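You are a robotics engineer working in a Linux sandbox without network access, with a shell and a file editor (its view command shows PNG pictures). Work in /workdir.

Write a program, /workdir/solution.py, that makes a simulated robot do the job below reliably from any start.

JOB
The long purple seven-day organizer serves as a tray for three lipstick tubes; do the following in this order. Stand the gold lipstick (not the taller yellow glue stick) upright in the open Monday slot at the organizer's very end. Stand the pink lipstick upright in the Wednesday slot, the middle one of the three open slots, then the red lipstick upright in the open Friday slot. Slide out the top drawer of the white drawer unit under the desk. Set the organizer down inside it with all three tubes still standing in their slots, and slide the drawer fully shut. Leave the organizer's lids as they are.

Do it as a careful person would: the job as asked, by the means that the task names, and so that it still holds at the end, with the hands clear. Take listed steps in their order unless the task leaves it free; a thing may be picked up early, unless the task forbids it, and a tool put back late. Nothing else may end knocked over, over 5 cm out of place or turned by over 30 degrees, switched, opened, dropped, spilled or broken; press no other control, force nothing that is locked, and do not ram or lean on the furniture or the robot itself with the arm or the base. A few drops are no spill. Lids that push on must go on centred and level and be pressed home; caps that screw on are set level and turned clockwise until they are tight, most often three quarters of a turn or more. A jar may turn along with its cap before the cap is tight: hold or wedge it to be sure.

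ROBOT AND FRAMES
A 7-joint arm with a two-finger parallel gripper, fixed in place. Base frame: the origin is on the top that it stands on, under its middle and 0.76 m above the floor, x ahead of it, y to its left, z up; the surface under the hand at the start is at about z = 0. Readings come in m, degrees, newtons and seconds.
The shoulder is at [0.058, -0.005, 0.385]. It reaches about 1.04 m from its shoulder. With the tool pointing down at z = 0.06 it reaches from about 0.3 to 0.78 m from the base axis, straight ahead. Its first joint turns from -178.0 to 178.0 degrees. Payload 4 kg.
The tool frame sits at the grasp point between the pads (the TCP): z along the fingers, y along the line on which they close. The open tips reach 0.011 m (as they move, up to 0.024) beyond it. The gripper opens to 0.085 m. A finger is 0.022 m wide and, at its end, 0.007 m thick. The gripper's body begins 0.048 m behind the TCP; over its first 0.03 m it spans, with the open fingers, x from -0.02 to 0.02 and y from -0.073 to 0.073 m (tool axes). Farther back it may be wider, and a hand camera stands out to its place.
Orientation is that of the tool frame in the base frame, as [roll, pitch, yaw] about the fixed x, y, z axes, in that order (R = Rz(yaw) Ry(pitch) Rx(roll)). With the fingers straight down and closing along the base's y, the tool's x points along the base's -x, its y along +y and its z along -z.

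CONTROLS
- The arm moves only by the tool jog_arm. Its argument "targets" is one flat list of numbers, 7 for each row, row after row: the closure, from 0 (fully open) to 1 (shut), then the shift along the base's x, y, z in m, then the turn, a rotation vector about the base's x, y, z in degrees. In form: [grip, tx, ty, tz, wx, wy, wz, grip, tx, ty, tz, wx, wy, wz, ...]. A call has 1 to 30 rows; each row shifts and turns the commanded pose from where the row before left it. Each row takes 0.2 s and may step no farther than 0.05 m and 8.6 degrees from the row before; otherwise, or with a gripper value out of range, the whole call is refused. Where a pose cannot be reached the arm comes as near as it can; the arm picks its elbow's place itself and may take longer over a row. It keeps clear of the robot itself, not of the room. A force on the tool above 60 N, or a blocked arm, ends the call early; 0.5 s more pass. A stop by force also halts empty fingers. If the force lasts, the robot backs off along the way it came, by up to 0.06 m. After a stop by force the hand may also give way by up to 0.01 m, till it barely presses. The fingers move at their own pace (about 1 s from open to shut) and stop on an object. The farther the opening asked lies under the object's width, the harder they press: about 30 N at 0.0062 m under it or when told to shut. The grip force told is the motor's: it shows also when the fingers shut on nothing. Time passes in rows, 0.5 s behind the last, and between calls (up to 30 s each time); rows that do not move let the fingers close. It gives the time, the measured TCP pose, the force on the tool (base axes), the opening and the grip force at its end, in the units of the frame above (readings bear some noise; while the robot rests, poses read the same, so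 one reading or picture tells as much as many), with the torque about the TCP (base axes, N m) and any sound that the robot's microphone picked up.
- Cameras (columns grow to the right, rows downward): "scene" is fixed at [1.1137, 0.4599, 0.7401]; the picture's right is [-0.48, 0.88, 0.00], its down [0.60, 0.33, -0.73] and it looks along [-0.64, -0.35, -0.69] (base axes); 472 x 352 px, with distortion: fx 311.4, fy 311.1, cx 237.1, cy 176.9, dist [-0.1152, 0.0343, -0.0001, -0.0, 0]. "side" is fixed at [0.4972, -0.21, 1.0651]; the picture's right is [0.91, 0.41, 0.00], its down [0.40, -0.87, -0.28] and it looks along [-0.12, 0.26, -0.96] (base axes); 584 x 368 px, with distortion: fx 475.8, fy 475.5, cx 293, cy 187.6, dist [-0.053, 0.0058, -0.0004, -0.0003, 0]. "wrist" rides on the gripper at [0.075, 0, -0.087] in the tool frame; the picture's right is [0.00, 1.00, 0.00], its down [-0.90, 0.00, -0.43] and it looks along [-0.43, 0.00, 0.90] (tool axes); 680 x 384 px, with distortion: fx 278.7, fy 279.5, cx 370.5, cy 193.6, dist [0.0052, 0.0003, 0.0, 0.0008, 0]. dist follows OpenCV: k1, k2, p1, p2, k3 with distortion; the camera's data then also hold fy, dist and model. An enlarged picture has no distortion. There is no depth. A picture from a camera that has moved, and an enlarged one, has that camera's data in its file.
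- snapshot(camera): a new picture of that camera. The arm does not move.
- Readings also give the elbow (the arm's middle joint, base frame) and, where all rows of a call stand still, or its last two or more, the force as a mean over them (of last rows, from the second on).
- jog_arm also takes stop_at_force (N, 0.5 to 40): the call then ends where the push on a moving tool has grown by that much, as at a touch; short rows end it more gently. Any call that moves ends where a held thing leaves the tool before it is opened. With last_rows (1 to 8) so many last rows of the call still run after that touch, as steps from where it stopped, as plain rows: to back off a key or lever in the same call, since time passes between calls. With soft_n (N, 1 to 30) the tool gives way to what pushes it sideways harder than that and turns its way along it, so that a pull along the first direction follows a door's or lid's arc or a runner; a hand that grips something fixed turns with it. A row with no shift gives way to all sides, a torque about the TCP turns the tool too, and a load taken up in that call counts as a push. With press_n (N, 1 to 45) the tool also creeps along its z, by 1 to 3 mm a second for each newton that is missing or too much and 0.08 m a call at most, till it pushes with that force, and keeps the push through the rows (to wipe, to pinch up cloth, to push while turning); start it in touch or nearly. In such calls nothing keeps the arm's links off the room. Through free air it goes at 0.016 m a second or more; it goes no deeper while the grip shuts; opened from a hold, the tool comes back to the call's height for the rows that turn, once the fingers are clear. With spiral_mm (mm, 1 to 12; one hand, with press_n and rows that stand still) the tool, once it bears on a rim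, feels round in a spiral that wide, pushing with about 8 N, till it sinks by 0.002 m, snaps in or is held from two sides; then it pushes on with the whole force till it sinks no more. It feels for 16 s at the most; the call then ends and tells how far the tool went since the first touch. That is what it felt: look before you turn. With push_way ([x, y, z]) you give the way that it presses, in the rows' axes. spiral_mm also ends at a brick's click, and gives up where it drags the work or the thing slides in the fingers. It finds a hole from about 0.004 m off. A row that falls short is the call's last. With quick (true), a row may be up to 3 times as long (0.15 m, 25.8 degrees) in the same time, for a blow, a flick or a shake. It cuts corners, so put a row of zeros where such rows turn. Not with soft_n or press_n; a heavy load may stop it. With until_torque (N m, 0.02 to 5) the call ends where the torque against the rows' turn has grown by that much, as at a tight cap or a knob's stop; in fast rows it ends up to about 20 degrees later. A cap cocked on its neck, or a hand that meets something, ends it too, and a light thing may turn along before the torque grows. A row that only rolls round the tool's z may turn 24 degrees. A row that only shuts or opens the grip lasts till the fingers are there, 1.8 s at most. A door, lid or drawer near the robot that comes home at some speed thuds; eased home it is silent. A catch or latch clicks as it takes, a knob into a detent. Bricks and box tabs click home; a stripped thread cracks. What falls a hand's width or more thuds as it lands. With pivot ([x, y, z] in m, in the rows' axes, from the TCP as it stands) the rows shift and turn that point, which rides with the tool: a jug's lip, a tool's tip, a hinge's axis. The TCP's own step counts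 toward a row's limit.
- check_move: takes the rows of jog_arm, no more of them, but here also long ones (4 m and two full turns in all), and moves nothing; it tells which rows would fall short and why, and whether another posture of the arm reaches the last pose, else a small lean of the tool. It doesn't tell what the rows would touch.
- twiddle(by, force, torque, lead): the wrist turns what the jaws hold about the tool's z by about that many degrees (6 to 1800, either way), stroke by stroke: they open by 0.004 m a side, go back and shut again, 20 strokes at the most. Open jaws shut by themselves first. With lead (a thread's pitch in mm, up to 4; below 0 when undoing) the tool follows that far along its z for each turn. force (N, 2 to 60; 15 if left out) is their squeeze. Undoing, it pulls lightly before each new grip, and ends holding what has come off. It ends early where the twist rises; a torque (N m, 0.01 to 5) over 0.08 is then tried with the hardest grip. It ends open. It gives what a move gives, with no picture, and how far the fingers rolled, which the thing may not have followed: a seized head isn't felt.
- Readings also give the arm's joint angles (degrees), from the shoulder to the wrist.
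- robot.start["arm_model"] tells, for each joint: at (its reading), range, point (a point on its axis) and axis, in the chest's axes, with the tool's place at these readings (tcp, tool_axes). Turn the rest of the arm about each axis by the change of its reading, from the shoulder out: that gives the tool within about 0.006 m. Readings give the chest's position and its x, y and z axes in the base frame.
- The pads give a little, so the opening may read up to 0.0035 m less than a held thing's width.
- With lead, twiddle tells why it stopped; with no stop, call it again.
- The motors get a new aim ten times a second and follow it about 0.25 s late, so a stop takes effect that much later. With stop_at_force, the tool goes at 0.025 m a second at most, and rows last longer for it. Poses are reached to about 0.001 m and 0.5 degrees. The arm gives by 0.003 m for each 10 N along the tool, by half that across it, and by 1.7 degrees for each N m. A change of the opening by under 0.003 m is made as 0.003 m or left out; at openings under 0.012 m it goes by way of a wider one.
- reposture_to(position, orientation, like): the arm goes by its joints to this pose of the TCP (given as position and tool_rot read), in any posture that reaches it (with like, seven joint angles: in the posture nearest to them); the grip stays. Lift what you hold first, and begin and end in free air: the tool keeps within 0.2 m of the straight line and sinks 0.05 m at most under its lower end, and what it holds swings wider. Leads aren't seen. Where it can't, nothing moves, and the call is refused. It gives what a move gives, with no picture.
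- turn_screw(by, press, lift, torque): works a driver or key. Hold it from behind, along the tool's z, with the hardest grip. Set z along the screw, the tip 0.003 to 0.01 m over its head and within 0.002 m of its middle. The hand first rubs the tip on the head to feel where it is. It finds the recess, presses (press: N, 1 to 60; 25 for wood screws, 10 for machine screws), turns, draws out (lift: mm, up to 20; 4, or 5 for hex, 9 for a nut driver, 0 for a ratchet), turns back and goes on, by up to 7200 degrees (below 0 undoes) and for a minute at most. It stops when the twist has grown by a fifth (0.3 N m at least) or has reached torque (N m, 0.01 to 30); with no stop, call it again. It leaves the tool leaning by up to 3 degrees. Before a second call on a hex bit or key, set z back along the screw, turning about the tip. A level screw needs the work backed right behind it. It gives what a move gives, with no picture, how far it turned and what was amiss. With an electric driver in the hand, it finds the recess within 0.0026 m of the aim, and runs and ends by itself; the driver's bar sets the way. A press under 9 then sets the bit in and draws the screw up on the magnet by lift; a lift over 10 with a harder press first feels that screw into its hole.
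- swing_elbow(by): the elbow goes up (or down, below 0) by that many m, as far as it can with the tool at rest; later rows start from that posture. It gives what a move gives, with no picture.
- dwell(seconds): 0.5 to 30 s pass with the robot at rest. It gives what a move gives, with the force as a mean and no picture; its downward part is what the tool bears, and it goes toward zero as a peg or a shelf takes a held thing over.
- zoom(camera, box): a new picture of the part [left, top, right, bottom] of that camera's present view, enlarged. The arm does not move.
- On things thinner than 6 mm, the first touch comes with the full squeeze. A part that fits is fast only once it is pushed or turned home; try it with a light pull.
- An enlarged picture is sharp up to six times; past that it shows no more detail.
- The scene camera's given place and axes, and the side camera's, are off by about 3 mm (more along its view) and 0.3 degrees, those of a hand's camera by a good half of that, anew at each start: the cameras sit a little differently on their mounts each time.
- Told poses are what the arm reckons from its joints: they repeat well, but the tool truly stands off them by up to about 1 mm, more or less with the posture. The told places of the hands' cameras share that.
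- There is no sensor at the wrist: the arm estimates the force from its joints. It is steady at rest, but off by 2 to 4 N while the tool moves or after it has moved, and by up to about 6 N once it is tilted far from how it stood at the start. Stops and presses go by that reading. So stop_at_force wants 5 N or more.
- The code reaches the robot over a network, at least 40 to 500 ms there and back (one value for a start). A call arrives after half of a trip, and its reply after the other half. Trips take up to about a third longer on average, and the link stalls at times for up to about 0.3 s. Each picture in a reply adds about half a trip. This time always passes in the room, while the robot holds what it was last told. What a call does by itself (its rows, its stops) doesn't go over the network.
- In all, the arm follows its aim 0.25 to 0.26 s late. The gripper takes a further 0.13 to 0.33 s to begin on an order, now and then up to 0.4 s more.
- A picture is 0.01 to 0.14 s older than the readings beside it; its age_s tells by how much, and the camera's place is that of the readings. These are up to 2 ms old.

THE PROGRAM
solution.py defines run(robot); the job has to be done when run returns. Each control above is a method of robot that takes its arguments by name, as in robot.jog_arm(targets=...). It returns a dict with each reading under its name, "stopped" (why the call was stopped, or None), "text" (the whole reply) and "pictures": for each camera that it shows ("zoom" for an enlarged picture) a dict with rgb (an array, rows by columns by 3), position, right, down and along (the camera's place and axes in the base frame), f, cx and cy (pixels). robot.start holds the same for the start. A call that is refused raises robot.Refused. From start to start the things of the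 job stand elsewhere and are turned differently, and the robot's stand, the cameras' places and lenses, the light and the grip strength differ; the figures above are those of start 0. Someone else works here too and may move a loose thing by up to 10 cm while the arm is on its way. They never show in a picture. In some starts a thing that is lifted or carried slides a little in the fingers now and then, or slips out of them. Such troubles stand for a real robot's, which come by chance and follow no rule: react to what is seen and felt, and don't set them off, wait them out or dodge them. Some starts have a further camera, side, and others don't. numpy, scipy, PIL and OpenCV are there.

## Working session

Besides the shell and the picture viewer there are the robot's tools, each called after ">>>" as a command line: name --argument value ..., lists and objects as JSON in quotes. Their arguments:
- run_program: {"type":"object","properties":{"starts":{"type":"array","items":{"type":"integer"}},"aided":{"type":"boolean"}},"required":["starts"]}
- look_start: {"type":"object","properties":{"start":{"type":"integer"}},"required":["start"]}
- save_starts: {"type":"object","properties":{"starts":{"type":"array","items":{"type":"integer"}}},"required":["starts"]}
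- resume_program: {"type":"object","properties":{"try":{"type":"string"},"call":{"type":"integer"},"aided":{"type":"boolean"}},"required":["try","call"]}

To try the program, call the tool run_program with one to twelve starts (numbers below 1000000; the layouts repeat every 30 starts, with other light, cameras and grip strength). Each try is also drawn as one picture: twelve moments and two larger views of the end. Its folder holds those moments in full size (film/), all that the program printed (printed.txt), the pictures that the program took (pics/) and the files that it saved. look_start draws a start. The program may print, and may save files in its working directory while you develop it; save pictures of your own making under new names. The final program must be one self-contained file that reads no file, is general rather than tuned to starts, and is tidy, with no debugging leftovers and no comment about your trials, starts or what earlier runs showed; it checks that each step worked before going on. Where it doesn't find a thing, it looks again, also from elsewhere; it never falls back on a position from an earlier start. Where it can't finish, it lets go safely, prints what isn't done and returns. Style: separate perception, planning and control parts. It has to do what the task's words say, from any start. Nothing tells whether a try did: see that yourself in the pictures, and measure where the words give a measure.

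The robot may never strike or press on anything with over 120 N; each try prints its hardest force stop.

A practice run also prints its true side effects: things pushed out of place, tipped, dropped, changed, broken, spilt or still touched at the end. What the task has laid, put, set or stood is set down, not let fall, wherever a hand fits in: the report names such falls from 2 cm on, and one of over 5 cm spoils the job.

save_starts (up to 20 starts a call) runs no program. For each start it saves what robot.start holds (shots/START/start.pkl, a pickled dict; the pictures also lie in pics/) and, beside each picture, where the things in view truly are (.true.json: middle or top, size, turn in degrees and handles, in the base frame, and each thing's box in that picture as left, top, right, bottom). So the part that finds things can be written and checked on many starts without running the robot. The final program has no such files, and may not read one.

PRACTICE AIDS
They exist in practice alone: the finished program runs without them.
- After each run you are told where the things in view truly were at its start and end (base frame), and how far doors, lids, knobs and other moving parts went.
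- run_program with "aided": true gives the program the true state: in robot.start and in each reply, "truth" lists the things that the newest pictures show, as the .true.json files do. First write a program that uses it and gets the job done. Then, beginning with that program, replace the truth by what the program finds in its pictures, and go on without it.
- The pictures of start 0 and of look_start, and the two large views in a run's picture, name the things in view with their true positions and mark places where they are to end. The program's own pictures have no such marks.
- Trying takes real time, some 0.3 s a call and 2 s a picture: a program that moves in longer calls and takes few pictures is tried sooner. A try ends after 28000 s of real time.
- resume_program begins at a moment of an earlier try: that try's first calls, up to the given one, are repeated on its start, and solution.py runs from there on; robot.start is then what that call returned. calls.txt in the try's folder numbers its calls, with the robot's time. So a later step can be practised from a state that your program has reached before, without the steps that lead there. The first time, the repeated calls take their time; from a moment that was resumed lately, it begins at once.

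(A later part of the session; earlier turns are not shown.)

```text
truly, at the end (base frame, m): desk top drawer middle [0.715, -0.13, -0.171], slid to 0.0 (shut 0.0, open 0.447); pill organizer middle [0.615, -0.031, -0.196], turned 0.0 degrees; pill organizer wednesday lid middle [0.584, 0.003, -0.167], turned to 125.0 degrees (shut 0.0, open 125.0); pill organizer monday lid middle [0.522, 0.003, -0.167], turned to 125.0 degrees (shut 0.0, open 125.0); pill organizer friday lid middle [0.646, 0.003, -0.167], turned to 125.0 degrees (shut 0.0, open 125.0); lipstick cap middle [0.586, -0.031, -0.151], turned -59.0 degrees; lipstick cap middle [0.522, -0.029, -0.151], turned 90.0 degrees; lipstick cap middle [0.65, -0.031, -0.151], turned 91.0 degrees; eraser middle [0.82, 0.01, 0.006], turned -150.0 degrees; crumpled paper middle [0.869, 0.076, 0.023], turned 40.0 degrees; pill organizer tuesday lid middle [0.553, -0.034, -0.184], turned to -0.0 degrees (shut 0.0, open 125.0); pill organizer thursday lid middle [0.615, -0.034, -0.184], turned to -0.0 degrees (shut 0.0, open 125.0); pill organizer saturday lid middle [0.677, -0.033, -0.184], turned to -0.0 degrees (shut 0.0, open 125.0); pill organizer sunday lid middle [0.708, -0.033, -0.184], turned to -0.0 degrees (shut 0.0, open 125.0); blank coaster middle [0.67, -0.14, 0.003], turned 0.0 degrees; seal embosser lever middle [0.53, -0.168, 0.046], turned to -0.0 degrees (shut 0.0, open 7.0)
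truly, parts that move: desk top drawer slides from 0 (shut) to 447 (open) mm: 0 at the start, 0 to 299.7 on the way, 0 at the end; pill organizer wednesday lid turns from 0 (shut) to 125 (open) degrees: 125 at the start, 125 to 125 on the way, 125 at the end; pill organizer monday lid turns from 0 (shut) to 125 (open) degrees: 125 at the start, 125 to 125 on the way, 125 at the end; pill organizer tuesday lid turns from 0 (shut) to 125 (open) degrees: -0 at the start, -0 to -0 on the way, -0 at the end; seal embosser lever turns from 0 (shut) to 7 (open) degrees: -0 at the start, -0 to -0 on the way, -0 at the end; pill organizer friday lid turns from 0 (shut) to 125 (open) degrees: 125 at the start, 125 to 125 on the way, 125 at the end; pill organizer thursday lid turns from 0 (shut) to 125 (open) degrees: -0 at the start, -0 to 0.1 on the way, -0 at the end; badge press lever turns from 0 (shut) to 21 (open) degrees: -0 at the start, -0 to -0 on the way, -0 at the end
The job is done.

start 2113: the program ran to its end; ended at 376 s after 205 calls; force stops 0; side effects: none; picture: runs/068_start2113/film.png
truly, at the start (base frame, m): lipstick middle [0.44, -0.05, 0.033], turned 0.0 degrees; pill organizer Monday cell top [0.485, 0.031, 0.004], turned 2.0 degrees; lipstick middle [0.6, -0.06, 0.033], turned 0.0 degrees; pill organizer Wednesday cell top [0.547, 0.034, 0.004], turned 2.0 degrees; lipstick middle [0.42, 0.04, 0.033], turned 0.0 degrees; pill organizer Friday cell top [0.609, 0.036, 0.004], turned 2.0 degrees; desk top drawer middle [0.715, -0.13, -0.171], slid to 0.0 (shut 0.0, open 0.447); pill organizer middle [0.578, 0.035, 0.01], turned 2.0 degrees; pill organizer monday lid middle [0.484, 0.065, 0.039], turned to 125.0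 degrees (shut 0.0, open 125.0); pill organizer wednesday lid middle [0.546, 0.068, 0.039], turned to 125.0 degrees (shut 0.0, open 125.0); lipstick cap middle [0.42, 0.04, 0.052], turned 0.0 degrees; pill organizer friday lid middle [0.608, 0.07, 0.039], turned to 125.0 degrees (shut 0.0, open 125.0); pill organizer tuesday lid middle [0.516, 0.029, 0.022], turned to -0.0 degrees (shut 0.0, open 125.0); pill organizer thursday lid middle [0.578, 0.032, 0.022], turned to -0.0 degrees (shut 0.0, open 125.0); pill organizer saturday lid middle [0.64, 0.035, 0.022], turned to -0.0 degrees (shut 0.0, open 125.0); lipstick cap middle [0.44, -0.05, 0.052], turned 0.0 degrees
truly, at the end (base frame, m): desk top drawer middle [0.715, -0.13, -0.171], slid to 0.0 (shut 0.0, open 0.447); pill organizer middle [0.615, -0.031, -0.196], turned 0.0 degrees; pill organizer wednesday lid middle [0.584, 0.003, -0.167], turned to 125.0 degrees (shut 0.0, open 125.0); pill organizer monday lid middle [0.522, 0.003, -0.167], turned to 125.0 degrees (shut 0.0, open 125.0); pill organizer friday lid middle [0.646, 0.003, -0.167], turned to 125.0 degrees (shut 0.0, open 125.0); lipstick cap middle [0.581, -0.03, -0.151], turned -92.0 degrees; lipstick cap middle [0.522, -0.03, -0.151], turned 87.0 degrees; lipstick cap middle [0.648, -0.033, -0.151], turned -63.0 degrees; eraser middle [0.82, 0.01, 0.006], turned -150.0 degrees; crumpled paper middle [0.869, 0.076, 0.023], turned 40.0 degrees; pill organizer tuesday lid middle [0.553, -0.034, -0.184], turned to -0.0 degrees (shut 0.0, open 125.0); pill organizer thursday lid middle [0.615, -0.034, -0.184], turned to -0.0 degrees (shut 0.0, open 125.0); pill organizer saturday lid middle [0.677, -0.034, -0.184], turned to -0.0 degrees (shut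 0.0, open 125.0); pill organizer sunday lid middle [0.708, -0.034, -0.184], turned to -0.0 degrees (shut 0.0, open 125.0); blank coaster middle [0.67, -0.14, 0.003], turned 0.0 degrees; seal embosser lever middle [0.53, -0.168, 0.046], turned to -0.0 degrees (shut 0.0, open 7.0)
truly, parts that move: desk top drawer slides from 0 (shut) to 447 (open) mm: 0 at the start, 0 to 300.2 on the way, 0 at the end; pill organizer monday lid turns from 0 (shut) to 125 (open) degrees: 125 at the start, 125 to 125 on the way, 125 at the end; pill organizer wednesday lid turns from 0 (shut) to 125 (open) degrees: 125 at the start, 125 to 125 on the way, 125 at the end; pill organizer friday lid turns from 0 (shut) to 125 (open) degrees: 125 at the start, 125 to 125 on the way, 125 at the end; pill organizer tuesday lid turns from 0 (shut) to 125 (open) degrees: -0 at the start, -0 to -0 on the way, -0 at the end; pill organizer thursday lid turns from 0 (shut) to 125 (open) degrees: -0 at the start, -0 to -0 on the way, -0 at the end; pill organizer saturday lid turns from 0 (shut) to 125 (open) degrees: -0 at the start, -0 to -0 on the way, -0 at the end; badge press lever turns from 0 (shut) to 21 (open) degrees: -0 at the start, -0 to -0 on the way, -0 at the end
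The job is done.

start 2115: the program ran to its end; ended at 443 s after 203 calls; force stops 0; side effects: none; picture: runs/068_start2115/film.png
truly, at the start (base frame, m): lipstick middle [0.44, -0.05, 0.033], turned 0.0 degrees; pill organizer Monday cell top [0.759, 0.059, 0.004], turned 167.0 degrees; lipstick middle [0.6, -0.06, 0.033], turned 0.0 degrees; pill organizer Wednesday cell top [0.698, 0.073, 0.004], turned 167.0 degrees; lipstick middle [0.42, 0.04, 0.033], turned 0.0 degrees; pill organizer Friday cell top [0.638, 0.087, 0.004], turned 167.0 degrees; desk top drawer middle [0.715, -0.13, -0.171], slid to 0.0 (shut 0.0, open 0.447); pill organizer middle [0.668, 0.08, 0.01], turned 167.0 degrees; badge press lever middle [0.38, -0.207, 0.117], turned to -0.0 degrees (shut 0.0, open 21.0); lipstick cap middle [0.44, -0.05, 0.052], turned 0.0 degrees; lipstick cap middle [0.6, -0.06, 0.052], turned 0.0 degrees; lipstick cap middle [0.42, 0.04, 0.052], turned 0.0 degrees; seal embosser lever middle [0.53, -0.168, 0.046], turned to -0.0 degrees (shut 0.0, open 7.0); pill organizer friday lid middle [0.63, 0.054, 0.039], turned to 125.0 degrees (shut 0.0, open 125.0); seal embosser middle [0.53, -0.19, 0.02], turned 180.0 degrees; pill organizer sunday lid middle [0.578, 0.104, 0.022], turned to -0.0 degrees (shut 0.0, open 125.0)
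truly, at the end (base frame, m): desk top drawer middle [0.715, -0.13, -0.171], slid to 0.0 (shut 0.0, open 0.447); pill organizer middle [0.616, -0.032, -0.196], turned -180.0 degrees; lipstick cap middle [0.585, -0.032, -0.151], turned 88.0 degrees; lipstick cap middle [0.65, -0.032, -0.151], turned 89.0 degrees; eraser middle [0.82, 0.01, 0.006], turned -150.0 degrees; crumpled paper middle [0.869, 0.076, 0.023], turned 40.0 degrees; pill organizer saturday lid middle [0.553, -0.029, -0.184], turned to -0.0 degrees (shut 0.0, open 125.0); pill organizer thursday lid middle [0.615, -0.029, -0.184], turned to 0.0 degrees (shut 0.0, open 125.0); pill organizer sunday lid middle [0.522, -0.029, -0.184], turned to -0.0 degrees (shut 0.0, open 125.0); lipstick cap middle [0.709, -0.031, -0.151], turned -121.0 degrees; pill organizer tuesday lid middle [0.677, -0.028, -0.184], turned to -0.0 degrees (shut 0.0, open 125.0); pill organizer friday lid middle [0.585, -0.066, -0.167], turned to 125.0 degrees (shut 0.0, open 125.0); pill organizer wednesday lid middle [0.647, -0.065, -0.167], turned to 125.0 degrees (shut 0.0, open 125.0); pill organizer monday lid middle [0.709, -0.065, -0.167], turned to 125.0 degrees (shut 0.0, open 125.0); blank coaster middle [0.67, -0.14, 0.003], turned 0.0 degrees; seal embosser lever middle [0.53, -0.168, 0.046], turned to -0.0 degrees (shut 0.0, open 7.0)
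truly, parts that move: desk top drawer slides from 0 (shut) to 447 (open) mm: 0 at the start, 0 to 300 on the way, 0 at the end; badge press lever turns from 0 (shut) to 21 (open) degrees: -0 at the start, -0 to -0 on the way, -0 at the end; seal embosser lever turns from 0 (shut) to 7 (open) degrees: -0 at the start, -0 to -0 on the way, -0 at the end; pill organizer friday lid turns from 0 (shut) to 125 (open) degrees: 125 at the start, 125 to 125 on the way, 125 at the end; pill organizer sunday lid turns from 0 (shut) to 125 (open) degrees: -0 at the start, -0 to -0 on the way, -0 at the end; pill organizer saturday lid turns from 0 (shut) to 125 (open) degrees: -0 at the start, -0 to -0 on the way, -0 at the end; pill organizer thursday lid turns from 0 (shut) to 125 (open) degrees: -0 at the start, -0 to 0.1 on the way, 0 at the end; pill organizer wednesday lid turns from 0 (shut) to 125 (open) degrees: 125 at the start, 125 to 125 on the way, 125 at the end
The job is done.
```

```bash
cd /workdir && md5sum solution.py old/solution_067.py && wc -l solution.py && python3 dev/endview.py 068 && ls -la /tmp/end_068.png && cat dev/endview.py
```

```text
ff965b09da68d6672c06b6af184a4015  solution.py
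ff965b09da68d6672c06b6af184a4015  old/solution_067.py
1811 solution.py
-rw-r--r-- 1 agent agent 1681341 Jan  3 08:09 /tmp/end_068.png
import sys,glob,json,numpy as np,cv2
from PIL import Image,ImageDraw
run=sys.argv[1]; tiles=[]
for d in sorted(glob.glob(f'runs/{run}_start*')):
    best=None
    for f in sorted(glob.glob(d+'/pics/*_wrist.json')):
        c=json.load(open(f)); im=np.array(Image.open(f[:-5]+'.png').convert('RGB'))
        l=np.log(im.astype(float)+8); m=(l[...,0]-l[...,1]>0.3)&(l[...,2]-l[...,1]>0.28)
        if c['position'][2]<0.11 and m.sum()>2500: best=(f,im,m)
    if best is None: continue
    f,im,m=best
    n,lab,st,ce=cv2.connectedComponentsWithStats(cv2.dilate(m.astype(np.uint8),np.ones((9,9))))
    k=1+np.argmax(st[1:,4]); u,v=ce[k].astype(int)
    t=Image.fromarray(im).crop((u-165,v-85,u+165,v+85)).resize((495,255),Image.LANCZOS)
    ImageDraw.Draw(t).text((4,4),d.split('start')[1]+' '+f.split('/')[-1],fill=(0,0,255)); tiles.append(t)
W=Image.new('RGB',(495*3,255*((len(tiles)+2)//3)))
for i,t in enumerate(tiles): W.paste(t,(495*(i%3),255*(i//3)))
W.save(f'/tmp/end_{run}.png')
```

View /tmp/end_068.png

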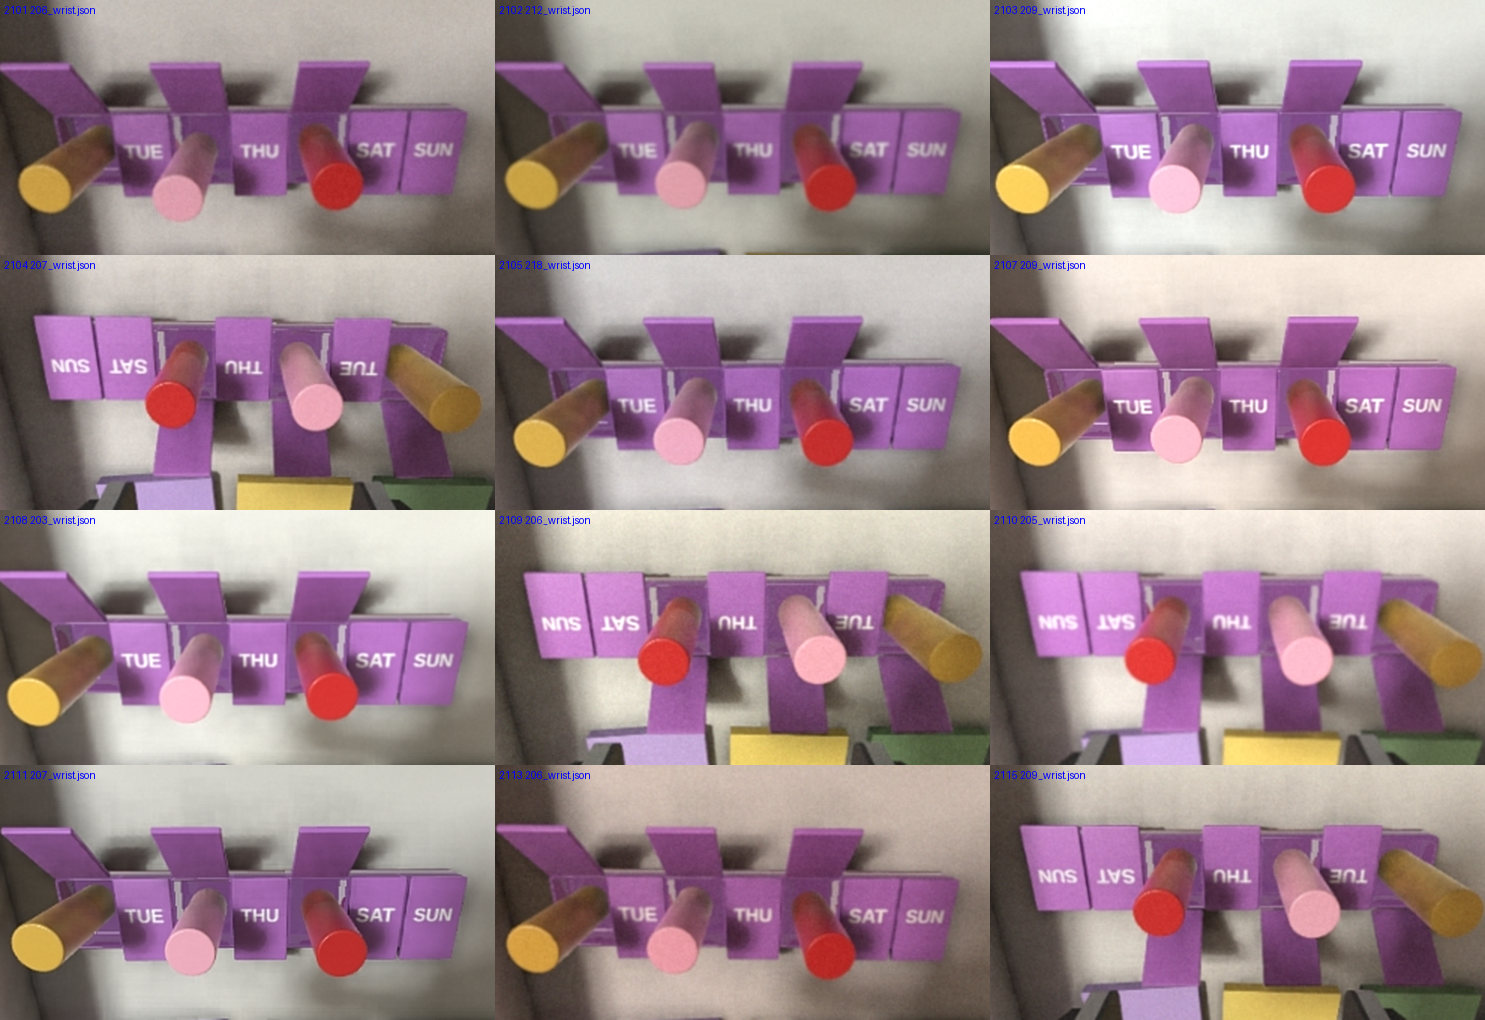

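>>> run_program --starts '[2116,2118,2120,2123,2126,2128]'

```text
start 2116: the program ran to its end; ended at 363 s after 204 calls; force stops 0; side effects: none; picture: runs/069_start2116/film.png
truly, at the start (base frame, m): lipstick middle [0.39, -0.05, 0.033], turned 0.0 degrees; pill organizer Monday cell top [0.575, 0.099, 0.004], turned -148.0 degrees; lipstick middle [0.55, -0.06, 0.033], turned 0.0 degrees; pill organizer Wednesday cell top [0.522, 0.066, 0.004], turned -148.0 degrees; lipstick middle [0.37, 0.04, 0.033], turned 0.0 degrees; pill organizer Friday cell top [0.47, 0.034, 0.004], turned -148.0 degrees; desk top drawer middle [0.665, -0.13, -0.171], slid to 0.0 (shut 0.0, open 0.447); pill organizer middle [0.496, 0.05, 0.01], turned -148.0 degrees; pill organizer wednesday lid middle [0.54, 0.037, 0.039], turned to 125.0 degrees (shut 0.0, open 125.0); pill organizer monday lid middle [0.593, 0.07, 0.039], turned to 125.0 degrees (shut 0.0, open 125.0); pill organizer tuesday lid middle [0.547, 0.085, 0.022], turned to -0.0 degrees (shut 0.0, open 125.0); pill organizer friday lid middle [0.487, 0.005, 0.039], turned to 125.0 degrees (shut 0.0, open 125.0); pill organizer thursday lid middle [0.494, 0.053, 0.022], turned to -0.0 degrees (shut 0.0, open 125.0); lipstick cap middle [0.55, -0.06, 0.052], turned 0.0 degrees; pill organizer saturday lid middle [0.442, 0.02, 0.022], turned to -0.0 degrees (shut 0.0, open 125.0); lipstick cap middle [0.37, 0.04, 0.052], turned 0.0 degrees
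truly, at the end (base frame, m): desk top drawer middle [0.665, -0.13, -0.171], slid to 0.0 (shut 0.0, open 0.447); pill organizer middle [0.566, -0.03, -0.196], turned 180.0 degrees; lipstick cap middle [0.536, -0.03, -0.151], turned -92.0 degrees; lipstick cap middle [0.597, -0.03, -0.151], turned -17.0 degrees; eraser middle [0.77, 0.01, 0.006], turned -150.0 degrees; pill organizer saturday lid middle [0.504, -0.027, -0.184], turned to -0.0 degrees (shut 0.0, open 125.0); pill organizer thursday lid middle [0.566, -0.027, -0.184], turned to 0.0 degrees (shut 0.0, open 125.0); crumpled paper middle [0.819, 0.076, 0.023], turned 40.0 degrees; pill organizer sunday lid middle [0.473, -0.027, -0.184], turned to -0.0 degrees (shut 0.0, open 125.0); lipstick cap middle [0.659, -0.031, -0.151], turned -117.0 degrees; pill organizer tuesday lid middle [0.628, -0.027, -0.184], turned to -0.0 degrees (shut 0.0, open 125.0); pill organizer friday lid middle [0.535, -0.064, -0.167], turned to 125.0 degrees (shut 0.0, open 125.0); pill organizer wednesday lid middle [0.597, -0.064, -0.167], turned to 125.0 degrees (shut 0.0, open 125.0); pill organizer monday lid middle [0.659, -0.064, -0.167], turned to 125.0 degrees (shut 0.0, open 125.0); blank coaster middle [0.62, -0.14, 0.003], turned 0.0 degrees; seal embosser lever middle [0.48, -0.168, 0.046], turned to -0.0 degrees (shut 0.0, open 7.0)
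truly, parts that move: desk top drawer slides from 0 (shut) to 447 (open) mm: 0 at the start, 0 to 299.4 on the way, 0 at the end; pill organizer wednesday lid turns from 0 (shut) to 125 (open) degrees: 125 at the start, 125 to 125 on the way, 125 at the end; pill organizer monday lid turns from 0 (shut) to 125 (open) degrees: 125 at the start, 125 to 125 on the way, 125 at the end; pill organizer tuesday lid turns from 0 (shut) to 125 (open) degrees: -0 at the start, -0 to -0 on the way, -0 at the end; pill organizer friday lid turns from 0 (shut) to 125 (open) degrees: 125 at the start, 125 to 125 on the way, 125 at the end; pill organizer thursday lid turns from 0 (shut) to 125 (open) degrees: -0 at the start, -0 to 0.1 on the way, 0 at the end; pill organizer saturday lid turns from 0 (shut) to 125 (open) degrees: -0 at the start, -0 to -0 on the way, -0 at the end; pill organizer sunday lid turns from 0 (shut) to 125 (open) degrees: -0 at the start, -0 to -0 on the way, -0 at the end
The job is done.

start 2118: the program ran to its end; ended at 397 s after 205 calls; force stops 0; side effects: none; picture: runs/069_start2118/film.png
truly, at the start (base frame, m): lipstick middle [0.44, -0.05, 0.033], turned 0.0 degrees; pill organizer Monday cell top [0.498, 0.108, 0.004], turned -13.0 degrees; lipstick middle [0.6, -0.06, 0.033], turned 0.0 degrees; pill organizer Wednesday cell top [0.558, 0.093, 0.004], turned -13.0 degrees; lipstick middle [0.42, 0.04, 0.033], turned 0.0 degrees; pill organizer Friday cell top [0.618, 0.079, 0.004], turned -13.0 degrees; desk top drawer middle [0.715, -0.13, -0.171], slid to 0.0 (shut 0.0, open 0.447); pill organizer middle [0.588, 0.086, 0.01], turned -13.0 degrees; badge press lever middle [0.38, -0.207, 0.117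], turned to -0.0 degrees (shut 0.0, open 21.0); badge press middle [0.38, -0.25, 0.07], turned 180.0 degrees; gel polish cap middle [0.19, -0.21, 0.057], turned -180.0 degrees; nail polish cap middle [0.2, -0.155, 0.057], turned 180.0 degrees; badge blank middle [0.28, -0.232, 0.005], turned 164.0 degrees; badge blank middle [0.28, -0.174, 0.005], turned -162.0 degrees; badge blank middle [0.28, -0.29, 0.005], turned 155.0 degrees; jewelry cleaner start button middle [0.325, -0.406, 0.042], slid to -0.0 (shut 0.0, open 0.002)
truly, at the end (base frame, m): desk top drawer middle [0.715, -0.13, -0.171], slid to 0.0 (shut 0.0, open 0.447); pill organizer middle [0.617, -0.03, -0.196], turned 0.0 degrees; pill organizer wednesday lid middle [0.585, 0.003, -0.167], turned to 125.0 degrees (shut 0.0, open 125.0); pill organizer monday lid middle [0.523, 0.003, -0.167], turned to 125.0 degrees (shut 0.0, open 125.0); pill organizer friday lid middle [0.647, 0.004, -0.167], turned to 125.0 degrees (shut 0.0, open 125.0); lipstick cap middle [0.582, -0.03, -0.151], turned 104.0 degrees; lipstick cap middle [0.524, -0.029, -0.151], turned 59.0 degrees; lipstick cap middle [0.648, -0.028, -0.151], turned 89.0 degrees; eraser middle [0.82, 0.01, 0.006], turned -150.0 degrees; crumpled paper middle [0.869, 0.076, 0.023], turned 40.0 degrees; pill organizer tuesday lid middle [0.555, -0.034, -0.184], turned to -0.0 degrees (shut 0.0, open 125.0); pill organizer thursday lid middle [0.617, -0.033, -0.184], turned to -0.0 degrees (shut 0.0, open 125.0); pill organizer saturday lid middle [0.679, -0.033, -0.184], turned to -0.0 degrees (shut 0.0, open 125.0); pill organizer sunday lid middle [0.71, -0.033, -0.184], turned to -0.0 degrees (shut 0.0, open 125.0); blank coaster middle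 [0.67, -0.14, 0.003], turned 0.0 degrees; seal embosser lever middle [0.53, -0.168, 0.046], turned to -0.0 degrees (shut 0.0, open 7.0)
truly, parts that move: desk top drawer slides from 0 (shut) to 447 (open) mm: 0 at the start, 0 to 299.4 on the way, 0 at the end; badge press lever turns from 0 (shut) to 21 (open) degrees: -0 at the start, -0 to -0 on the way, -0 at the end; jewelry cleaner start button slides from 0 (shut) to 2 (open) mm: -0 at the start, -0 to -0 on the way, -0 at the end; jewelry cleaner lid turns from 0 (shut) to 105 (open) degrees: -0 at the start, -0 to -0 on the way, -0 at the end; seal embosser lever turns from 0 (shut) to 7 (open) degrees: -0 at the start, -0 to -0 on the way, -0 at the end; pill organizer monday lid turns from 0 (shut) to 125 (open) degrees: 125 at the start, 125 to 125 on the way, 125 at the end; pill organizer wednesday lid turns from 0 (shut) to 125 (open) degrees: 125 at the start, 125 to 125 on the way, 125 at the end; pill organizer tuesday lid turns from 0 (shut) to 125 (open) degrees: -0 at the start, -0 to -0 on the way, -0 at the end
The job is done.

start 2120: the program ran to its end; ended at 376 s after 217 calls; force stops 0; side effects: none; picture: runs/069_start2120/film.png
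truly, at the start (base frame, m): lipstick middle [0.49, -0.05, 0.033], turned 0.0 degrees; pill organizer Monday cell top [0.711, -0.057, 0.004], turned 82.0 degrees; lipstick middle [0.65, -0.06, 0.033], turned 0.0 degrees; pill organizer Wednesday cell top [0.72, 0.004, 0.004], turned 82.0 degrees; lipstick middle [0.47, 0.04, 0.033], turned 0.0 degrees; pill organizer Friday cell top [0.728, 0.066, 0.004], turned 82.0 degrees; desk top drawer middle [0.765, -0.13, -0.171], slid to 0.0 (shut 0.0, open 0.447); pill organizer middle [0.724, 0.035, 0.01], turned 82.0 degrees; badge press lever middle [0.43, -0.207, 0.117], turned to -0.0 degrees (shut 0.0, open 21.0); lipstick cap middle [0.49, -0.05, 0.052], turned 0.0 degrees; seal embosser lever middle [0.58, -0.168, 0.046], turned to -0.0 degrees (shut 0.0, open 7.0); lipstick cap middle [0.65, -0.06, 0.052], turned 0.0 degrees; pill organizer monday lid middle [0.677, -0.052, 0.039], turned to 125.0 degrees (shut 0.0, open 125.0); lipstick cap middle [0.47, 0.04, 0.052], turned 0.0 degrees; seal embosser middle [0.58, -0.19, 0.02], turned 180.0 degrees; pill organizer wednesday lid middle [0.686, 0.009, 0.039], turned to 125.0 degrees (shut 0.0, open 125.0)
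truly, at the end (base frame, m): lipstick middle [0.573, -0.034, -0.169], turned -36.0 degrees; lipstick middle [0.695, -0.031, -0.169], turned -95.0 degrees; desk top drawer middle [0.765, -0.13, -0.171], slid to 0.0 (shut 0.0, open 0.447); pill organizer middle [0.665, -0.032, -0.196], turned 1.0 degrees; pill organizer wednesday lid middle [0.633, 0.001, -0.167], turned to 125.0 degrees (shut 0.0, open 125.0); pill organizer monday lid middle [0.571, 0.0, -0.167], turned to 125.0 degrees (shut 0.0, open 125.0); pill organizer friday lid middle [0.695, 0.002, -0.167], turned to 125.0 degrees (shut 0.0, open 125.0); lipstick cap middle [0.634, -0.032, -0.151], turned -111.0 degrees; lipstick cap middle [0.573, -0.034, -0.151], turned -36.0 degrees; lipstick cap middle [0.695, -0.031, -0.151], turned -95.0 degrees; eraser middle [0.87, 0.01, 0.006], turned -150.0 degrees; crumpled paper middle [0.919, 0.076, 0.023], turned 40.0 degrees; pill organizer tuesday lid middle [0.603, -0.036, -0.184], turned to -0.0 degrees (shut 0.0, open 125.0); pill organizer thursday lid middle [0.665, -0.035, -0.184], turned to -0.0 degrees (shut 0.0, open 125.0); pill organizer saturday lid middle [0.727, -0.034, -0.184], turned to -0.0 degrees (shut 0.0, open 125.0); pill organizer sunday lid middle [0.758, -0.034, -0.184], turned to -0.0 degrees (shut 0.0, open 125.0)
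truly, parts that move: desk top drawer slides from 0 (shut) to 447 (open) mm: 0 at the start, 0 to 300.5 on the way, 0 at the end; badge press lever turns from 0 (shut) to 21 (open) degrees: -0 at the start, -0 to -0 on the way, -0 at the end; seal embosser lever turns from 0 (shut) to 7 (open) degrees: -0 at the start, -0 to -0 on the way, -0 at the end; pill organizer monday lid turns from 0 (shut) to 125 (open) degrees: 125 at the start, 125 to 125 on the way, 125 at the end; pill organizer wednesday lid turns from 0 (shut) to 125 (open) degrees: 125 at the start, 125 to 125 on the way, 125 at the end; pill organizer friday lid turns from 0 (shut) to 125 (open) degrees: 125 at the start, 125 to 125 on the way, 125 at the end; pill organizer saturday lid turns from 0 (shut) to 125 (open) degrees: -0 at the start, -0 to -0 on the way, -0 at the end; pill organizer sunday lid turns from 0 (shut) to 125 (open) degrees: -0 at the start, -0 to -0 on the way, -0 at the end
The job is done.

start 2123: the program ran to its end; ended at 425 s after 233 calls; force stops 0; side effects: none; picture: runs/069_start2123/film.png
truly, at the start (base frame, m): lipstick middle [0.49, -0.05, 0.033], turned 0.0 degrees; pill organizer Monday cell top [0.551, 0.104, 0.004], turned -1.0 degrees; lipstick middle [0.65, -0.06, 0.033], turned 0.0 degrees; pill organizer Wednesday cell top [0.613, 0.103, 0.004], turned -1.0 degrees; lipstick middle [0.47, 0.04, 0.033], turned 0.0 degrees; pill organizer Friday cell top [0.675, 0.103, 0.004], turned -1.0 degrees; desk top drawer middle [0.765, -0.13, -0.171], slid to 0.0 (shut 0.0, open 0.447); pill organizer middle [0.644, 0.103, 0.01], turned -1.0 degrees; badge press lever middle [0.43, -0.207, 0.117], turned to -0.0 degrees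 (shut 0.0, open 21.0); lipstick cap middle [0.49, -0.05, 0.052], turned 0.0 degrees; seal embosser lever middle [0.58, -0.168, 0.046], turned to -0.0 degrees (shut 0.0, open 7.0); lipstick cap middle [0.65, -0.06, 0.052], turned 0.0 degrees; lipstick cap middle [0.47, 0.04, 0.052], turned 0.0 degrees; seal embosser middle [0.58, -0.19, 0.02], turned 180.0 degrees; badge press middle [0.43, -0.25, 0.07], turned 180.0 degrees; pill organizer tuesday lid middle [0.582, 0.101, 0.022], turned to -0.0 degrees (shut 0.0, open 125.0)
truly, at the end (base frame, m): lipstick middle [0.573, -0.031, -0.169], turned 91.0 degrees; lipstick middle [0.696, -0.03, -0.169], turned 91.0 degrees; desk top drawer middle [0.765, -0.13, -0.171], slid to 0.0 (shut 0.0, open 0.447); pill organizer middle [0.665, -0.032, -0.196], turned 0.0 degrees; pill organizer wednesday lid middle [0.634, 0.002, -0.167], turned to 125.0 degrees (shut 0.0, open 125.0); pill organizer monday lid middle [0.572, 0.002, -0.167], turned to 125.0 degrees (shut 0.0, open 125.0); pill organizer friday lid middle [0.696, 0.002, -0.167], turned to 125.0 degrees (shut 0.0, open 125.0); lipstick cap middle [0.635, -0.03, -0.151], turned 91.0 degrees; lipstick cap middle [0.573, -0.031, -0.151], turned 91.0 degrees; lipstick cap middle [0.696, -0.03, -0.151], turned 91.0 degrees; eraser middle [0.87, 0.01, 0.006], turned -150.0 degrees; crumpled paper middle [0.919, 0.076, 0.023], turned 40.0 degrees; pill organizer tuesday lid middle [0.603, -0.035, -0.184], turned to -0.0 degrees (shut 0.0, open 125.0); pill organizer thursday lid middle [0.665, -0.035, -0.184], turned to -0.0 degrees (shut 0.0, open 125.0); pill organizer saturday lid middle [0.727, -0.035, -0.184], turned to -0.0 degrees (shut 0.0, open 125.0); pill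 organizer sunday lid middle [0.758, -0.034, -0.184], turned to -0.0 degrees (shut 0.0, open 125.0)
truly, parts that move: desk top drawer slides from 0 (shut) to 447 (open) mm: 0 at the start, 0 to 300.5 on the way, 0 at the end; badge press lever turns from 0 (shut) to 21 (open) degrees: -0 at the start, -0 to -0 on the way, -0 at the end; seal embosser lever turns from 0 (shut) to 7 (open) degrees: -0 at the start, -0 to -0 on the way, -0 at the end; pill organizer tuesday lid turns from 0 (shut) to 125 (open) degrees: -0 at the start, -0 to -0 on the way, -0 at the end; pill organizer monday lid turns from 0 (shut) to 125 (open) degrees: 125 at the start, 125 to 125 on the way, 125 at the end; pill organizer wednesday lid turns from 0 (shut) to 125 (open) degrees: 125 at the start, 125 to 125 on the way, 125 at the end; pill organizer friday lid turns from 0 (shut) to 125 (open) degrees: 125 at the start, 125 to 125 on the way, 125 at the end; pill organizer thursday lid turns from 0 (shut) to 125 (open) degrees: -0 at the start, -0 to -0 on the way, -0 at the end
The job is done.

start 2126: the program ran to its end; ended at 481 s after 239 calls; force stops 0; side effects: none; picture: runs/069_start2126/film.png
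truly, at the start (base frame, m): lipstick middle [0.44, -0.05, 0.033], turned 0.0 degrees; pill organizer Monday cell top [0.534, 0.115, 0.004], turned -30.0 degrees; lipstick middle [0.6, -0.06, 0.033], turned 0.0 degrees; pill organizer Wednesday cell top [0.587, 0.084, 0.004], turned -30.0 degrees; lipstick middle [0.42, 0.04, 0.033], turned 0.0 degrees; pill organizer Friday cell top [0.641, 0.052, 0.004], turned -30.0 degrees; desk top drawer middle [0.715, -0.13, -0.171], slid to 0.0 (shut 0.0, open 0.447); pill organizer middle [0.614, 0.068, 0.01], turned -30.0 degrees; pill organizer monday lid middle [0.551, 0.144, 0.039], turned to 125.0 degrees (shut 0.0, open 125.0); pill organizer wednesday lid middle [0.604, 0.113, 0.039], turned to 125.0 degrees (shut 0.0, open 125.0); pill organizer tuesday lid middle [0.559, 0.097, 0.022], turned to -0.0 degrees (shut 0.0, open 125.0); lipstick cap middle [0.42, 0.04, 0.052], turned 0.0 degrees; pill organizer friday lid middle [0.658, 0.082, 0.039], turned to 125.0 degrees (shut 0.0, open 125.0); pill organizer thursday lid middle [0.612, 0.065, 0.022], turned to -0.0 degrees (shut 0.0, open 125.0); lipstick cap middle [0.44, -0.05, 0.052], turned 0.0 degrees; pill organizer saturday lid middle [0.666, 0.034, 0.022], turned to -0.0 degrees (shut 0.0, open 125.0)
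truly, at the end (base frame, m): lipstick middle [0.525, -0.03, -0.169], turned 91.0 degrees; lipstick middle [0.642, -0.03, -0.169], turned 90.0 degrees; desk top drawer middle [0.715, -0.13, -0.171], slid to 0.0 (shut 0.0, open 0.447); pill organizer middle [0.615, -0.03, -0.196], turned 0.0 degrees; pill organizer wednesday lid middle [0.584, 0.003, -0.167], turned to 125.0 degrees (shut 0.0, open 125.0); pill organizer monday lid middle [0.522, 0.003, -0.167], turned to 125.0 degrees (shut 0.0, open 125.0); pill organizer friday lid middle [0.646, 0.004, -0.167], turned to 125.0 degrees (shut 0.0, open 125.0); lipstick cap middle [0.587, -0.029, -0.151], turned 120.0 degrees; lipstick cap middle [0.525, -0.03, -0.151], turned 91.0 degrees; lipstick cap middle [0.642, -0.03, -0.151], turned 90.0 degrees; eraser middle [0.82, 0.01, 0.006], turned -150.0 degrees; crumpled paper middle [0.869, 0.076, 0.023], turned 40.0 degrees; pill organizer tuesday lid middle [0.553, -0.034, -0.184], turned to -0.0 degrees (shut 0.0, open 125.0); pill organizer thursday lid middle [0.615, -0.033, -0.184], turned to -0.0 degrees (shut 0.0, open 125.0); pill organizer saturday lid middle [0.677, -0.033, -0.184], turned to -0.0 degrees (shut 0.0, open 125.0); pill organizer sunday lid middle [0.708, -0.033, -0.184], turned to -0.0 degrees (shut 0.0, open 125.0)
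truly, parts that move: desk top drawer slides from 0 (shut) to 447 (open) mm: 0 at the start, 0 to 299.4 on the way, 0 at the end; pill organizer monday lid turns from 0 (shut) to 125 (open) degrees: 125 at the start, 125 to 125 on the way, 125 at the end; pill organizer wednesday lid turns from 0 (shut) to 125 (open) degrees: 125 at the start, 125 to 125 on the way, 125 at the end; pill organizer tuesday lid turns from 0 (shut) to 125 (open) degrees: -0 at the start, -0 to -0 on the way, -0 at the end; pill organizer friday lid turns from 0 (shut) to 125 (open) degrees: 125 at the start, 125 to 125 on the way, 125 at the end; pill organizer thursday lid turns from 0 (shut) to 125 (open) degrees: -0 at the start, -0 to -0 on the way, -0 at the end; pill organizer saturday lid turns from 0 (shut) to 125 (open) degrees: -0 at the start, -0 to -0 on the way, -0 at the end; badge press lever turns from 0 (shut) to 21 (open) degrees: -0 at the start, -0 to -0 on the way, -0 at the end
The job is done.

start 2128: the program ran to its end; ended at 423 s after 232 calls; force stops 0; side effects: none; picture: runs/069_start2128/film.png
truly, at the start (base frame, m): lipstick middle [0.44, -0.05, 0.033], turned 0.0 degrees; pill organizer Monday cell top [0.709, 0.126, 0.004], turned -142.0 degrees; lipstick middle [0.6, -0.06, 0.033], turned 0.0 degrees; pill organizer Wednesday cell top [0.66, 0.088, 0.004], turned -142.0 degrees; lipstick middle [0.42, 0.04, 0.033], turned 0.0 degrees; pill organizer Friday cell top [0.612, 0.05, 0.004], turned -142.0 degrees; desk top drawer middle [0.715, -0.13, -0.171], slid to 0.0 (shut 0.0, open 0.447); pill organizer middle [0.636, 0.069, 0.01], turned -142.0 degrees; lipstick cap middle [0.42, 0.04, 0.052], turned 0.0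 degrees
truly, at the end (base frame, m): desk top drawer middle [0.715, -0.13, -0.171], slid to 0.0 (shut 0.0, open 0.447); pill organizer middle [0.616, -0.029, -0.196], turned -180.0 degrees; lipstick cap middle [0.586, -0.031, -0.151], turned -83.0 degrees; lipstick cap middle [0.646, -0.03, -0.151], turned -83.0 degrees; eraser middle [0.82, 0.01, 0.006], turned -150.0 degrees; pill organizer saturday lid middle [0.554, -0.027, -0.184], turned to -0.0 degrees (shut 0.0, open 125.0); crumpled paper middle [0.869, 0.076, 0.023], turned 40.0 degrees; pill organizer thursday lid middle [0.616, -0.026, -0.184], turned to -0.0 degrees (shut 0.0, open 125.0); pill organizer sunday lid middle [0.523, -0.027, -0.184], turned to -0.0 degrees (shut 0.0, open 125.0); lipstick cap middle [0.708, -0.031, -0.151], turned -82.0 degrees; pill organizer tuesday lid middle [0.678, -0.026, -0.184], turned to -0.0 degrees (shut 0.0, open 125.0); pill organizer friday lid middle [0.585, -0.064, -0.167], turned to 125.0 degrees (shut 0.0, open 125.0); pill organizer wednesday lid middle [0.647, -0.063, -0.167], turned to 125.0 degrees (shut 0.0, open 125.0); pill organizer monday lid middle [0.709, -0.063, -0.167], turned to 125.0 degrees (shut 0.0, open 125.0); blank coaster middle [0.67, -0.14, 0.003], turned 0.0 degrees; seal embosser lever middle [0.53, -0.168, 0.046], turned to -0.0 degrees (shut 0.0, open 7.0)
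truly, parts that move: desk top drawer slides from 0 (shut) to 447 (open) mm: 0 at the start, 0 to 300.1 on the way, 0 at the end; pill organizer friday lid turns from 0 (shut) to 125 (open) degrees: 125 at the start, 125 to 125 on the way, 125 at the end; pill organizer thursday lid turns from 0 (shut) to 125 (open) degrees: -0 at the start, -0 to 1 on the way, -0 at the end; pill organizer wednesday lid turns from 0 (shut) to 125 (open) degrees: 125 at the start, 125 to 125 on the way, 125 at the end; pill organizer saturday lid turns from 0 (shut) to 125 (open) degrees: -0 at the start, -0 to -0 on the way, -0 at the end; pill organizer sunday lid turns from 0 (shut) to 125 (open) degrees: -0 at the start, -0 to -0 on the way, -0 at the end; pill organizer tuesday lid turns from 0 (shut) to 125 (open) degrees: -0 at the start, -0 to -0 on the way, -0 at the end; pill organizer monday lid turns from 0 (shut) to 125 (open) degrees: 125 at the start, 125 to 125 on the way, 125 at the end
The job is done.
```

```bash
cd /workdir && python3 dev/endview.py 069 && md5sum solution.py && for d in runs/069_start*; do echo "== $d: $(cat $d/printed.txt | tr '\n' '|')"; done; grep -nE "truth|pickle|open\(|imwrite|\.save\(|debug|TODO" solution.py; python3 -m py_compile solution.py && echo compiled; grep -nE "^(import|from) " solution.py
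```

```text
ff965b09da68d6672c06b6af184a4015  solution.py
== runs/069_start2116: The job is done.|
== runs/069_start2118: The job is done.|
== runs/069_start2120: The job is done.|
== runs/069_start2123: The job is done.|
== runs/069_start2126: The job is done.|
== runs/069_start2128: The job is done.|
1261:    def open(self, width):
1270:        self.open(width - squeeze)
1379:            self.arm.open(0.02)
1461:            self.arm.open(openings[tool])
1495:        arm.open(RELEASE_OPENING)
1572:        self.arm.open(MAX_OPENING)
1599:        arm.open(width + 0.02)
1617:            arm.open(width + 0.02)
1656:        arm.open(TRAY_OPENING)
1672:        self.arm.open(TRAY_OPENING)
1701:        arm.open(TRAY_OPENING)
1772:        arm.open(opening)
compiled
3:import itertools
5:import cv2
6:import numpy as np
7:from scipy import ndimage
8:from scipy.optimize import least_squares
9:from scipy.spatial import cKDTree
10:from scipy.spatial.transform import Rotation
```

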